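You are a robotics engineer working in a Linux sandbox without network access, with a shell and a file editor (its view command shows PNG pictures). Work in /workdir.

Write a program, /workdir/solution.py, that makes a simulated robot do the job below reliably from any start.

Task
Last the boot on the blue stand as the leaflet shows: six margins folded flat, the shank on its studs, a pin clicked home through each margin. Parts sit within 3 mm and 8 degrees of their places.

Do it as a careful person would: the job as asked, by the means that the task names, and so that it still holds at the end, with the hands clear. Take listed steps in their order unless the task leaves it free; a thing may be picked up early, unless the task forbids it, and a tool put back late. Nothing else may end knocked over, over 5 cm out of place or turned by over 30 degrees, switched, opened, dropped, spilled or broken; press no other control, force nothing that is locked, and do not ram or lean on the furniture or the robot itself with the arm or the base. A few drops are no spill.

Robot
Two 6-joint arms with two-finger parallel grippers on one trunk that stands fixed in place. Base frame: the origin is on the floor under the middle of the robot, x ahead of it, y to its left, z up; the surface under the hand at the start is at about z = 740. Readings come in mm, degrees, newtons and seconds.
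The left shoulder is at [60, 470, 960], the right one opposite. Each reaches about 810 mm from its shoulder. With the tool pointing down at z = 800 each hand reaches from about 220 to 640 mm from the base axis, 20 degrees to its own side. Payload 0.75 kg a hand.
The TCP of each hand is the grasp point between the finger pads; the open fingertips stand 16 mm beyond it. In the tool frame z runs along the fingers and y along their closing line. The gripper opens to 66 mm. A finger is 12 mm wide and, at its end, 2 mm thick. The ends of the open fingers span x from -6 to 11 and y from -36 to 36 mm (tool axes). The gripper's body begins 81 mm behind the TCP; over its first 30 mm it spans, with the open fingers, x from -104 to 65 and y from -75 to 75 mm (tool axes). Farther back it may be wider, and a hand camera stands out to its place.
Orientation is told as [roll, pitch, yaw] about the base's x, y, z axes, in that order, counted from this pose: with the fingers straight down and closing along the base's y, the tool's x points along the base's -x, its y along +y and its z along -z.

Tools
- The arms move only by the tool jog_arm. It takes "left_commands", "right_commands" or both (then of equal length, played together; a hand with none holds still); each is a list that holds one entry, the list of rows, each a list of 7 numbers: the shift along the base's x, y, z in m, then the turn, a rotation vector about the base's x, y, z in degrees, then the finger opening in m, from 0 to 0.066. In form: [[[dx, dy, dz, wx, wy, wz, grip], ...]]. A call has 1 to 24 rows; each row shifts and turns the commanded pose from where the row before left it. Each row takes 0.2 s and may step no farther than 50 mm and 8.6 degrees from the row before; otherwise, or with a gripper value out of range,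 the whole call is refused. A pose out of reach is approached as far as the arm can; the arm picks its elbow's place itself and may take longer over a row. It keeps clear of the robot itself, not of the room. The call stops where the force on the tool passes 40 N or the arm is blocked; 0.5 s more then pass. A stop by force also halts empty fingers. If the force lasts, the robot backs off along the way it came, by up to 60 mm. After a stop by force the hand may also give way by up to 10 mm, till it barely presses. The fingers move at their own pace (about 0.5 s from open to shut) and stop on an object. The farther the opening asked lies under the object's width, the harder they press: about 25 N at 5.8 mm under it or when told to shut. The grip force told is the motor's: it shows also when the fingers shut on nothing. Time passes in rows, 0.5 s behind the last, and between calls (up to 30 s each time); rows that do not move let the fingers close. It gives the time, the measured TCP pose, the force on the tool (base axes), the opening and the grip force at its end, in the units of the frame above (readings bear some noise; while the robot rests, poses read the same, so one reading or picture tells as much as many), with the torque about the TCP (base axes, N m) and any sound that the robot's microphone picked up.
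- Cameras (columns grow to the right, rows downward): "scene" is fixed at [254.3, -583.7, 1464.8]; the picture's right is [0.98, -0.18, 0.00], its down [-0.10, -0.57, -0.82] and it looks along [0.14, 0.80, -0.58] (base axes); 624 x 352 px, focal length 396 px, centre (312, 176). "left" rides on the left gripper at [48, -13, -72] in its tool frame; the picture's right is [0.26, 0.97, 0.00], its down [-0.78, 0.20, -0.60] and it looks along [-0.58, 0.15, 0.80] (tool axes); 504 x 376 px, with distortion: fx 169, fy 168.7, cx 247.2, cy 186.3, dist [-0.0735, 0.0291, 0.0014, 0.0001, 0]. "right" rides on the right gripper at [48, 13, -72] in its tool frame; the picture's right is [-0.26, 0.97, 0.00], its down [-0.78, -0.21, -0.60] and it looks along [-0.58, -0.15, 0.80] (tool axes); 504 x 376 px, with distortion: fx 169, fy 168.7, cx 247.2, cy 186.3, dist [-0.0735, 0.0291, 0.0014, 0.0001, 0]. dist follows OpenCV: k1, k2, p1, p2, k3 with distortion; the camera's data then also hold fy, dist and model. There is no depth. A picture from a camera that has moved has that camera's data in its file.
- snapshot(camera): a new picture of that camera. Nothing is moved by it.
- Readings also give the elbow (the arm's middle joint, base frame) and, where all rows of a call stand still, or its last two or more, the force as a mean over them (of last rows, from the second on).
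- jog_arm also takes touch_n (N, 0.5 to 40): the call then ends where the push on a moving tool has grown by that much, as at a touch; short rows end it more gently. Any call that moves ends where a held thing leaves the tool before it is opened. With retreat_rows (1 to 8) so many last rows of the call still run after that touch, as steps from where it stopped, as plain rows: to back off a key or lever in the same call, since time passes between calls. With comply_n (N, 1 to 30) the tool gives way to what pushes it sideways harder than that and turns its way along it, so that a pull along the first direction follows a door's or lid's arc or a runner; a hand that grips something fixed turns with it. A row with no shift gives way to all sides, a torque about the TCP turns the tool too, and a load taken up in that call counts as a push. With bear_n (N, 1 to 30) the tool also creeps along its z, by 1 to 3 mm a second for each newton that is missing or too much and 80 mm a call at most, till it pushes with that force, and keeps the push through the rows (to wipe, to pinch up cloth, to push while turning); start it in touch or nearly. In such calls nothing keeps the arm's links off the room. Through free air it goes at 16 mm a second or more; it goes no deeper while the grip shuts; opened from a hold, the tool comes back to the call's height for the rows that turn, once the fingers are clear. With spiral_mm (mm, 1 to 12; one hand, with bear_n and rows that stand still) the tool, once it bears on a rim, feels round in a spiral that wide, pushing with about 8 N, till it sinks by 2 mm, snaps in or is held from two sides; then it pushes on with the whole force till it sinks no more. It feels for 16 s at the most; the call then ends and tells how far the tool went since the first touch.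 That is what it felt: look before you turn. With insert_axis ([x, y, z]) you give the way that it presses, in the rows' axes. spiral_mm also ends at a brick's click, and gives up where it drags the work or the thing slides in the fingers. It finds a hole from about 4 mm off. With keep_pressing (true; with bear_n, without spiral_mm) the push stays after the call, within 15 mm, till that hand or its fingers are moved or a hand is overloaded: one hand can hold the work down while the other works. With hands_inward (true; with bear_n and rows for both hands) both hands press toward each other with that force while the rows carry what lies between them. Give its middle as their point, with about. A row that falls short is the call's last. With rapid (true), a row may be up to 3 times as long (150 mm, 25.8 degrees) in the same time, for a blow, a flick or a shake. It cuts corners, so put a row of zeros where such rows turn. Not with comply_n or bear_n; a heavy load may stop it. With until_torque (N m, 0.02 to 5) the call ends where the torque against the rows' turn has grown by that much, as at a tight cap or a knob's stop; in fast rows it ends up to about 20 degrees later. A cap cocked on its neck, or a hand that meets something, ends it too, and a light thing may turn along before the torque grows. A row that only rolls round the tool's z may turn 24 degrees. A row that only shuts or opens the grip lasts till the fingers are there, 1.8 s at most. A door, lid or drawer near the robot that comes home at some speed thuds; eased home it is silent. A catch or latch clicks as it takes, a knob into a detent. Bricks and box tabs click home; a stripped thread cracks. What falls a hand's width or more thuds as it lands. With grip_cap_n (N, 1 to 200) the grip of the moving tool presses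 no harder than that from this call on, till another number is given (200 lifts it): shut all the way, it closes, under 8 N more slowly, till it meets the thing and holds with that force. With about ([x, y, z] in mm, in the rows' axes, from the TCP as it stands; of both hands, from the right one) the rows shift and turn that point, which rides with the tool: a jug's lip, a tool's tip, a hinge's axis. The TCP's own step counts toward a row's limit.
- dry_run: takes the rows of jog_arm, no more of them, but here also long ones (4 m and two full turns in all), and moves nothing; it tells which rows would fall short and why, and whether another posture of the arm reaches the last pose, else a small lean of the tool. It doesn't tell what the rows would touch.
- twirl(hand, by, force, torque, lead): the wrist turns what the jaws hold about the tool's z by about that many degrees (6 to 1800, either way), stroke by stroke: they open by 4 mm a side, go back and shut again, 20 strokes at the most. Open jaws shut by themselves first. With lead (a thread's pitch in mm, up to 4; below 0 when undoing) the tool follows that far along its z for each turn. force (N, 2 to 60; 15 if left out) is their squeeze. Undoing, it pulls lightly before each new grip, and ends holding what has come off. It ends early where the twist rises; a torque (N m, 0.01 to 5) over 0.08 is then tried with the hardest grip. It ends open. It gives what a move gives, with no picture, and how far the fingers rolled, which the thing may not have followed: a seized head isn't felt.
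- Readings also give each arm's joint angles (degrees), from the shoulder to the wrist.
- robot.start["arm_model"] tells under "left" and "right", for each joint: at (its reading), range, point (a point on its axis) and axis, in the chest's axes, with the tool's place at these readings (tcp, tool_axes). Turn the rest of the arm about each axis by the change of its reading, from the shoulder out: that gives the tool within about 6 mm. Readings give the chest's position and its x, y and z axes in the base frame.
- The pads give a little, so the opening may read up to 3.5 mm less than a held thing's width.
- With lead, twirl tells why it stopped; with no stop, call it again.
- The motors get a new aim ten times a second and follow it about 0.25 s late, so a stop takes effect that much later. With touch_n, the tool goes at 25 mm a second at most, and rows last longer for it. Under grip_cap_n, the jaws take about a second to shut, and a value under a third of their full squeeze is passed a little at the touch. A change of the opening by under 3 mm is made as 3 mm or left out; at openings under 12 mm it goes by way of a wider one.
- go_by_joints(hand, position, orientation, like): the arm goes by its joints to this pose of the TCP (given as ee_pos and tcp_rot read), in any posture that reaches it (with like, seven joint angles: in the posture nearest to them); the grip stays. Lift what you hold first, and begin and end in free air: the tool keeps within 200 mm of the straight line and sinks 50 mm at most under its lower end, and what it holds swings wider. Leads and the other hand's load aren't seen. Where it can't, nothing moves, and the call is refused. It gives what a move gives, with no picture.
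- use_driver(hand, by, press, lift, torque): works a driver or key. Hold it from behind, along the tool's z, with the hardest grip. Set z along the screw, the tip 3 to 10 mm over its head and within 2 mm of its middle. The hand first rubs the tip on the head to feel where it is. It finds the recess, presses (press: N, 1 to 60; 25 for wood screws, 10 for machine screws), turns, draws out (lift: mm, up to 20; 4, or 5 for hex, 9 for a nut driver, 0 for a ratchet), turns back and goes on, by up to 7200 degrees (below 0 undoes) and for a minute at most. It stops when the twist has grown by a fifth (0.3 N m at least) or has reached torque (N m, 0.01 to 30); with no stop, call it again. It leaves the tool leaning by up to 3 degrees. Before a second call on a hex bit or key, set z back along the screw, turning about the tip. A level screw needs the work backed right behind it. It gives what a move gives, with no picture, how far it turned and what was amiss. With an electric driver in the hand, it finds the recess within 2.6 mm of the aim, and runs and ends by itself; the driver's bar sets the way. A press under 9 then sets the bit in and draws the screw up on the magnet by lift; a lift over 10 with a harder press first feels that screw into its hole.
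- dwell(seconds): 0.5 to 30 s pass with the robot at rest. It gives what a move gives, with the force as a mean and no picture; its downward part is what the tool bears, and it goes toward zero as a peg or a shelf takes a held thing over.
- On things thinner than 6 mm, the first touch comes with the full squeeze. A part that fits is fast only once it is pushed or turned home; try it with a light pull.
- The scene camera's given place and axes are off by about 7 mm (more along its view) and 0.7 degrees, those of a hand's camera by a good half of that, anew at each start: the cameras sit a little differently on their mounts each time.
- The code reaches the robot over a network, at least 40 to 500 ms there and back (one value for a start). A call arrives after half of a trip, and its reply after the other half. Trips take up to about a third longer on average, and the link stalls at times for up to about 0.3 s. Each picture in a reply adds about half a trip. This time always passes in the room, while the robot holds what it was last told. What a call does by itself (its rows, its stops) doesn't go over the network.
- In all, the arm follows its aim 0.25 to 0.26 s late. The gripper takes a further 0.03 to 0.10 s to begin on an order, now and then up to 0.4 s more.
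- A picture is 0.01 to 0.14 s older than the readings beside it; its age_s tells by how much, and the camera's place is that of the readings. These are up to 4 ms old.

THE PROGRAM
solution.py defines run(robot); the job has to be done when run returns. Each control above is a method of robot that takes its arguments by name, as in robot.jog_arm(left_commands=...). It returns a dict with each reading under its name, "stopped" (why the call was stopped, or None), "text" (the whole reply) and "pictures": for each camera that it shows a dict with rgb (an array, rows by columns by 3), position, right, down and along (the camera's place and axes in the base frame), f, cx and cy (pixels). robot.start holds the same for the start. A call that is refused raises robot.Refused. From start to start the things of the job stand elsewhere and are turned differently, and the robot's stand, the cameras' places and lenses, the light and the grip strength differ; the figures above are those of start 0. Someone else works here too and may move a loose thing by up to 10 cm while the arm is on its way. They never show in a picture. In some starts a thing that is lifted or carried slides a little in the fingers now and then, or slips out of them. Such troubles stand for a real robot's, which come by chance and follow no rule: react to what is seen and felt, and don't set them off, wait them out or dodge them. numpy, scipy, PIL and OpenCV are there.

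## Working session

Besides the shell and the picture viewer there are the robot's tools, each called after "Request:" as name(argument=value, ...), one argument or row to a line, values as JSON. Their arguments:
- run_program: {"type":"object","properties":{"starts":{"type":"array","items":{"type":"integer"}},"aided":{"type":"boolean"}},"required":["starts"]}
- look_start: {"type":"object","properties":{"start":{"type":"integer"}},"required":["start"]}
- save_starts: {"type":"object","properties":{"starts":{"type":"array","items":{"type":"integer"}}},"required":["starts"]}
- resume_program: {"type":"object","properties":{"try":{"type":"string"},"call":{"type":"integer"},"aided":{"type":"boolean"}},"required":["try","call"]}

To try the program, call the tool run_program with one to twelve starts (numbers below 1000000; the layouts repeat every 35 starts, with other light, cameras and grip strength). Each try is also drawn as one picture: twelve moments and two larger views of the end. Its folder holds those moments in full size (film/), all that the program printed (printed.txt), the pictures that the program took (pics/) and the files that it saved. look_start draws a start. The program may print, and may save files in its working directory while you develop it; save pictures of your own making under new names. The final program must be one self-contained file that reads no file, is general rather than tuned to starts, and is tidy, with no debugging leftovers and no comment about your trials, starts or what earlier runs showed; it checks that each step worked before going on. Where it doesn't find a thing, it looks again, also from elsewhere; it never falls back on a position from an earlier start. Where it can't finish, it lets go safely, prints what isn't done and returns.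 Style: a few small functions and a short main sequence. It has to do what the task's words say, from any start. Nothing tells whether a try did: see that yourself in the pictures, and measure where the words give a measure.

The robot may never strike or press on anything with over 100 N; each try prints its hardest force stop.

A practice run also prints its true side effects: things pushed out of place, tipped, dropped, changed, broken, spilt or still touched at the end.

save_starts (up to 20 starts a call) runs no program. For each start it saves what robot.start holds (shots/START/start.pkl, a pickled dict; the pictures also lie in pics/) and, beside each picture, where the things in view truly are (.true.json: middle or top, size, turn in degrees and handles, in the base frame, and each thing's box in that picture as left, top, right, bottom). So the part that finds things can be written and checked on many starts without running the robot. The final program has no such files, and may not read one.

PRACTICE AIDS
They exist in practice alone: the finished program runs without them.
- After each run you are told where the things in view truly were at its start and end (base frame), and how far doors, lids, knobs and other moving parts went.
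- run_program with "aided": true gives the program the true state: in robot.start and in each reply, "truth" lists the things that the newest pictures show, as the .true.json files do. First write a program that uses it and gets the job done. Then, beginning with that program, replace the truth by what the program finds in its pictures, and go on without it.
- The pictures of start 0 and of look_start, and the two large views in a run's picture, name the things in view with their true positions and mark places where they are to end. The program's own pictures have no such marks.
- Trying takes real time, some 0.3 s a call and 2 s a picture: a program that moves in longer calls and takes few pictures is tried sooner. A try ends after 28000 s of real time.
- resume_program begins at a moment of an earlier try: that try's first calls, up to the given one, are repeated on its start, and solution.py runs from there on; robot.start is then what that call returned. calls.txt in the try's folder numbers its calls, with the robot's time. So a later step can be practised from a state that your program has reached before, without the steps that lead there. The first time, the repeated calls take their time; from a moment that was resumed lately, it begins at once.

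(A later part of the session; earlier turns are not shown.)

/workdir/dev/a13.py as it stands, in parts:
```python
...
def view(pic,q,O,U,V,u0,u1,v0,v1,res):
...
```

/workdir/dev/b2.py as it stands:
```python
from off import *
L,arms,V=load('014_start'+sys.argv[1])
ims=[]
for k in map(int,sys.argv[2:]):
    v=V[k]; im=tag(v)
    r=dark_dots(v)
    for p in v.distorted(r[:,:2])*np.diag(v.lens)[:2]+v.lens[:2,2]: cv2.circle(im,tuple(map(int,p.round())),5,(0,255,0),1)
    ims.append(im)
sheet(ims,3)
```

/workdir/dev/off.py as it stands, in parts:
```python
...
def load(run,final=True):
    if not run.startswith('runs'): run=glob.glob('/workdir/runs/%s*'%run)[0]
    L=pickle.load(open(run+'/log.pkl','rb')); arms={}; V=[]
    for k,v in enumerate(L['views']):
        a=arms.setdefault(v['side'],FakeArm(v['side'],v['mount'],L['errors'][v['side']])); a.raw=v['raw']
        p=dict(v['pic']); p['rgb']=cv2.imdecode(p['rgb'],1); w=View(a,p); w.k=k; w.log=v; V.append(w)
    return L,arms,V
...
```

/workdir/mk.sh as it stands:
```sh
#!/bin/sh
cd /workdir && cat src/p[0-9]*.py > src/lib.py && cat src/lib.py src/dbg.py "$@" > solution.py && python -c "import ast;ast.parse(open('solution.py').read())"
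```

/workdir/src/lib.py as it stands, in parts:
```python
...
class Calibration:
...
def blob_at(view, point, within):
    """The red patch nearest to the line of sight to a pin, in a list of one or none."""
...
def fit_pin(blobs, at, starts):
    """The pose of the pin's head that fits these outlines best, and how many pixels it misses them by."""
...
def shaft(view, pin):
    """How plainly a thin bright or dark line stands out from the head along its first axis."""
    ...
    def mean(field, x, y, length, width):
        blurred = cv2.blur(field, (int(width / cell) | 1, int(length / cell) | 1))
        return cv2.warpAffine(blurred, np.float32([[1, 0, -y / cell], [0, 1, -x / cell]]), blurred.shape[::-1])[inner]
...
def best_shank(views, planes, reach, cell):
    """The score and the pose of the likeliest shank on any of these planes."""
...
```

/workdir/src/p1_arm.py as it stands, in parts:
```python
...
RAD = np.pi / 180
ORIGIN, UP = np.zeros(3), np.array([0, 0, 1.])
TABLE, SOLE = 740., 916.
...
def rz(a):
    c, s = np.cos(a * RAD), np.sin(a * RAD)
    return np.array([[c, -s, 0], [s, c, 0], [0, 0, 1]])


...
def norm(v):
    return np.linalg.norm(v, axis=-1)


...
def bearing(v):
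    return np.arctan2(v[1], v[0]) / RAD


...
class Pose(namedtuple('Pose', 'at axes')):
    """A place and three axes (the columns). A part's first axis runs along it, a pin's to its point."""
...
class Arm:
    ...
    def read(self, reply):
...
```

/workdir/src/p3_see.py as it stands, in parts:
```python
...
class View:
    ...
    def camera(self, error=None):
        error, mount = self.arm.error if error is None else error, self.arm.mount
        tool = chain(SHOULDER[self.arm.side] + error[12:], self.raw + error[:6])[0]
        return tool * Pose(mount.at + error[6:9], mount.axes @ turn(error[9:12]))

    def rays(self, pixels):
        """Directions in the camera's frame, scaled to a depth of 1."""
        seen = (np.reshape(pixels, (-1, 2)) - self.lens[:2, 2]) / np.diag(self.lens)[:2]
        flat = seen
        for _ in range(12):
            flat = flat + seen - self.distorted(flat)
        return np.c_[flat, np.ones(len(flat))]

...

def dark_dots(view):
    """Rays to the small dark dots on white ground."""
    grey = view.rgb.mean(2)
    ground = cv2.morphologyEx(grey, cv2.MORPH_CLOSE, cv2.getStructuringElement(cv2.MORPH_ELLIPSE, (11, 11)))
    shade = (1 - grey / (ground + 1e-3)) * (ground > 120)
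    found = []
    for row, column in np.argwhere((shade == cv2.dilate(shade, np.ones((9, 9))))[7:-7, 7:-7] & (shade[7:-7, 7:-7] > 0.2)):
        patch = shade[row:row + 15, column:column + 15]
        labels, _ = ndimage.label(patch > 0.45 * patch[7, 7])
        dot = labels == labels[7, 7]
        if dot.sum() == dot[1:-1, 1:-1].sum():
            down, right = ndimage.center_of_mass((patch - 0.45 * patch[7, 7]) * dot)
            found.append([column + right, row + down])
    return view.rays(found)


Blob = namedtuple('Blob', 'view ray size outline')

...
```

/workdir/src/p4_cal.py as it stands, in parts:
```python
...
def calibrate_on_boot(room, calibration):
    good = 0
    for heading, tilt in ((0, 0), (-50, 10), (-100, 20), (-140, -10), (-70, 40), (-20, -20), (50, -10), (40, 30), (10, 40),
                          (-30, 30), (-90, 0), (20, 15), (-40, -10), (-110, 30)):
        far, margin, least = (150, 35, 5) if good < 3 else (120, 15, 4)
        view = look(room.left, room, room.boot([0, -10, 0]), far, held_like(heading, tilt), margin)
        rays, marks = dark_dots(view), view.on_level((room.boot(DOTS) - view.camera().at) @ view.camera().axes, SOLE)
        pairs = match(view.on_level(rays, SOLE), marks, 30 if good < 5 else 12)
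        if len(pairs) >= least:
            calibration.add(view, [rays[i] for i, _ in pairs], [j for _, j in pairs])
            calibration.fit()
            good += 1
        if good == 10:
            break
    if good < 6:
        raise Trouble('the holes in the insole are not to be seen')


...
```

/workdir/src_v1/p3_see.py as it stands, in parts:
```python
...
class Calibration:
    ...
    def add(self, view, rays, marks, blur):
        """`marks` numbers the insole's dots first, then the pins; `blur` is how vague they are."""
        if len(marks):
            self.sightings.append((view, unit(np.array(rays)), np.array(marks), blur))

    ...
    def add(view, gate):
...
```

View /workdir/v/a.png

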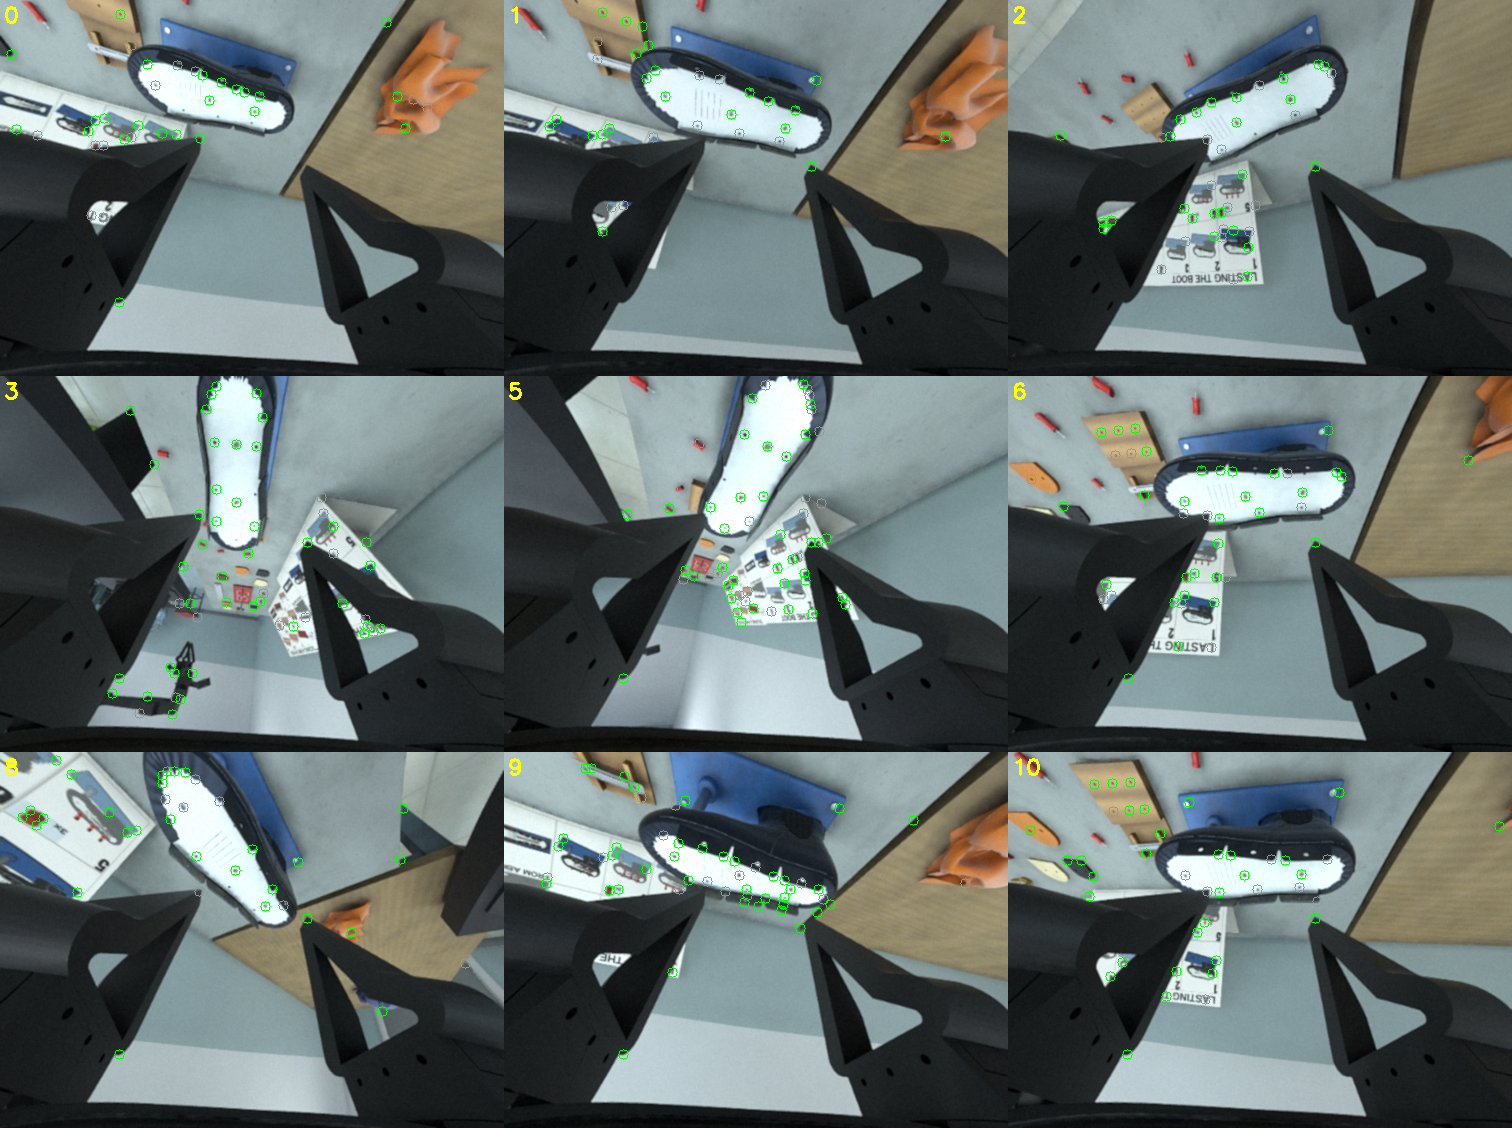

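```bash
cd /workdir && python - <<'EOF'
p=open('/workdir/src/p3_see.py').read()
a=p.index('def dark_dots'); b=p.index("Blob = namedtuple")
p=p[:a]+'''def dark_dots(view):
    """Rays to the small dark dots on white ground."""
    grey = view.rgb.mean(2)
    ground = cv2.morphologyEx(grey, cv2.MORPH_CLOSE, cv2.getStructuringElement(cv2.MORPH_ELLIPSE, (9, 9)))
    darkest = (grey == cv2.erode(grey, np.ones((5, 5)))) & (grey < 0.86 * ground) & (ground > 120)
    found = []
    for row, column in np.argwhere(darkest[7:-7, 7:-7]):
        patch = grey[row:row + 15, column:column + 15]
        shade = 0.4 * patch[7, 7] + 0.6 * ground[row + 7, column + 7] - patch
        labels, _ = ndimage.label(shade > 0, np.ones((3, 3)))
        dot = labels == labels[7, 7]
        if dot.sum() == dot[1:-1, 1:-1].sum():
            found.append(np.add(ndimage.center_of_mass(shade * dot), [row, column])[::-1])
    return view.rays(found)


'''+p[b:]
open('/workdir/src/p3_see.py','w').write(p)
p=open('/workdir/src/p4_cal.py').read()
p=p.replace("(150, 35, 5) if good < 3 else (120, 15, 4)","(165, 35, 5) if good < 3 else (140, 12, 4)")
open('/workdir/src/p4_cal.py','w').write(p)
EOF
./mk.sh; cd dev; python b2.py 38 0 1 2 3 5 6 8 9 10; cat > b8.py <<'EOF'
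from off import *
import time
for s in (35,36,37,38):
    L,arms,V=load('014_start%d'%s); boot=Pose(*L['boot'])
    T=[t for v in V for t in v.log['truth']]
    S=[t for t in T if 'shank' in t['name']][-1]
    O=[v for v in V if v.log['by'].endswith('overviews')]
    t=time.time()
    mid=boot([0,-220,TABLE-SOLE])
    sc,P=best_shank(O,[Pose(mid+h*UP,rz(y)) for h in (21,1) for y in range(-180,0,6)],(190,190),2.)
    print(s,len(O),'coarse %.2f'%sc,P.at,bearing(P.axes[:,0]),'truth',S['centre'],S['yaw'],'%.1fs'%(time.time()-t))
    print('   on table best',best_shank(O,[Pose(mid+h*UP,rz(y)) for h in (1,) for y in range(-180,0,6)],(190,190),2.)[0])
    N=[v for v in V if v.log['by'].endswith('<main')]
    for W in [[v] for v in N]+[N[-2:]]:
        t=time.time(); sc,Q=best_shank(W,[Pose(P.at+h*UP,P.axes@rz(y)) for h in ((0,) if len(W)==1 else range(-4,5)) for y in np.arange(-5,5.1,1)],(8,8),0.5)
        print('   fine',[v.k for v in W],W[0].arm.side,'%.2f'%sc,Q.at,bearing(Q.axes[:,0]).round(1),'%.1fs'%(time.time()-t))
    for p in L['pins']:
        B=sorted([b for v in V for b in blob_at(v,p,5) if norm(b.ray)<1.35],key=lambda b:-b.size)[:2]
        if len(B)<2: continue
        t=time.time(); P,m=fit_pin(B,p,[(0,0),(60,0),(120,0),(0,85)]); tr=min([t for t in T if 'lasting pin' in t['name']],key=lambda t:norm(t['centre']-p))
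        F=P*Pose(ORIGIN,rz(180)); e=np.array([[shaft(b.view,X) for b in B] for X in (P,F)]); X=P if e[0].sum()>e[1].sum() else F
        print('   pin',[int(norm(b.view.camera().at-p)) for b in B],'miss %.2f'%m,X([6,0,0])-tr['centre'],'yaw %.0f pitch %.0f'%(bearing(X.axes[:,0]),np.arcsin(X.axes[2,0])/RAD),'truth',tr['yaw'],tr['tilt'],e.ravel(),'%.2fs'%(time.time()-t))
EOF
python b8.py
```

```text
35 9 coarse 1.47 [492.47  29.71 761.14] -90.0 truth [493.0, 30.0, 762.0] -90.0 9.3s
   on table best 0.8879955
   fine [27] left 1.67 [491.44  28.23 761.14] -91.0 0.1s
   fine [28] left 2.57 [491.44  27.73 761.14] -91.0 0.1s
   fine [29] right 1.51 [495.01  32.17 761.14] -91.0 0.1s
   fine [30] right 1.93 [492.11  37.72 761.14] -91.0 0.1s
   fine [29, 30] right 1.99 [491.46  29.23 765.14] -91.0 1.3s
   pin [125, 134] miss 0.59 [-1.49 -1.02  0.47] yaw -178 pitch -51 truth -177.0 90 [0.76 0.   0.02 0.  ] 0.02s
   pin [216, 231] miss 0.77 [-0.98  1.81  2.69] yaw 80 pitch 2 truth 82.0 90 [0.13 0.17 0.01 0.  ] 0.03s
   pin [271, 310] miss 0.36 [-0.9   1.3  -0.94] yaw -63 pitch -33 truth -60.0 90 [0.01 0.   0.23 0.  ] 0.03s
   pin [125, 131] miss 0.51 [-3.16  0.15  4.99] yaw 109 pitch 12 truth 104.0 90 [0.46 0.25 0.   0.03] 0.03s
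   pin [225, 262] miss 0.67 [-3.24 -3.96  5.29] yaw -101 pitch 7 truth -91.0 90 [0.   0.   0.   0.07] 0.05s
   pin [285, 360] miss 0.49 [0.05 2.47 1.71] yaw 140 pitch -7 truth 150.0 90 [0.08 0.   0.   0.  ] 0.03s
36 9 coarse 1.79 [398.17  52.55 761.54] -66.0 truth [400.0, 52.0, 762.0] -68.0 9.2s
   on table best 0.9486962
   fine [27] left 2.23 [398.17  52.55 761.54] -68.0 0.1s
   fine [28] left 2.01 [398.82  52.27 761.54] -68.0 0.1s
   fine [29] right 1.79 [400.02  53.3  761.54] -68.0 0.1s
   fine [30] right 2.23 [398.72  53.85 761.54] -68.0 0.1s
   fine [29, 30] right 2.12 [399.1   52.93 762.54] -68.0 1.4s
   pin [184, 199] miss 0.73 [ 0.63  3.28 -0.81] yaw -36 pitch -16 truth -57.0 90 [0.   0.   0.32 0.  ] 0.02s
   pin [122, 123] miss 0.46 [-1.18  0.96  0.63] yaw 34 pitch -7 truth 35.0 90 [0.03 0.11 0.03 0.02] 0.02s
   pin [267, 262] miss 0.28 [-10.49  -9.15   4.85] yaw -139 pitch 14 truth 72.0 90 [0. 0. 0. 0.] 0.02s
   pin [153, 146] miss 0.60 [-3.75  0.43  5.06] yaw -91 pitch 17 truth 11.0 90 [0.01 0.   0.06 0.  ] 0.02s
   pin [122, 122] miss 0.58 [-1.22  0.65  1.19] yaw 9 pitch -4 truth 10.0 90 [0.09 0.04 0.03 0.  ] 0.03s
   pin [178, 283] miss 0.50 [-1.29  1.47  1.03] yaw 149 pitch -6 truth 66.0 90 [0.01 0.   0.   0.05] 0.02s
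37 9 coarse 1.16 [478.63 -89.79 762.21] -90.0 truth [475.0, -90.0, 762.0] -87.0 9.2s
   on table best 0.965892
   fine [30] left 1.53 [480.15 -90.21 762.21] -87.0 0.1s
   fine [31] left 1.28 [479.19 -90.75 762.21] -86.0 0.1s
   fine [32] right 1.65 [481.41 -85.63 762.21] -87.0 0.1s
   fine [33] right 1.99 [480.52 -88.15 762.21] -86.0 0.1s
   fine [32, 33] right 1.86 [479.65 -90.23 765.21] -87.0 1.5s
   pin [134, 132] miss 0.48 [ 5.33 -0.37  4.38] yaw 174 pitch 6 truth 174.0 90 [0.03 0.   0.71 0.36] 0.02s
   pin [187, 189] miss 0.43 [4.34 0.1  4.75] yaw -101 pitch 9 truth -90.0 90 [0.   0.   0.   0.32] 0.02s
   pin [274, 313] miss 0.88 [ 5.52 -0.57  1.78] yaw 37 pitch 10 truth -144.0 105 [0.76 0.21 0.01 0.  ] 0.02s
   pin [132, 135] miss 0.44 [ 5.6  -0.62  3.76] yaw -38 pitch -3 truth -38.0 90 [0.07 0.51 0.04 0.  ] 0.02s
   pin [279, 280] miss 0.25 [ 9.54  0.6  -0.06] yaw -148 pitch 4 truth -146.0 90 [0. 0. 0. 0.] 0.02s
   pin [276, 303] miss 0.68 [ 5.05 -0.17  1.  ] yaw -171 pitch 4 truth -175.0 90 [0.   0.   0.   0.21] 0.02s
38 9 coarse 1.63 [494.41 -68.56 763.09] -90.0 truth [493.0, -70.0, 762.0] -90.0 9.2s
   on table best 0.87444574
   fine [30] left 1.33 [494.91 -69.06 763.09] -90.0 0.1s
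   fine [31] left 0.98 [490.9  -68.12 763.09] -89.0 0.1s
   fine [32] right 2.01 [495.41 -68.06 763.09] -90.0 0.1s
   fine [33] right 2.31 [494.41 -67.06 763.09] -90.0 0.1s
   fine [32, 33] right 2.22 [493.91 -68.06 765.09] -90.0 1.4s
   pin [269, 306] miss 0.96 [-0.13  0.37  2.08] yaw 167 pitch -6 truth 164.0 90 [0.01 0.   0.25 0.09] 0.02s
   pin [126, 130] miss 0.42 [0.41 0.84 4.18] yaw 146 pitch 6 truth 146.0 90 [0.   0.02 0.65 0.17] 0.02s
   pin [194, 233] miss 0.82 [1.36 1.81 2.46] yaw -135 pitch 2 truth -125.0 90 [0.   0.   0.36 0.  ] 0.02s
   pin [153, 269] miss 0.43 [2.92 2.02 0.9 ] yaw 17 pitch -9 truth 19.0 90 [0.12 0.04 0.04 0.03] 0.02s
   pin [127, 128] miss 0.49 [1.9  1.94 2.4 ] yaw 25 pitch -7 truth 23.0 90 [0.15 0.42 0.04 0.  ] 0.03s
   pin [280, 369] miss 0.86 [-10.88   4.95   0.89] yaw 138 pitch -15 truth -6.0 90 [0.01 0.   0.01 0.  ] 0.02s
```

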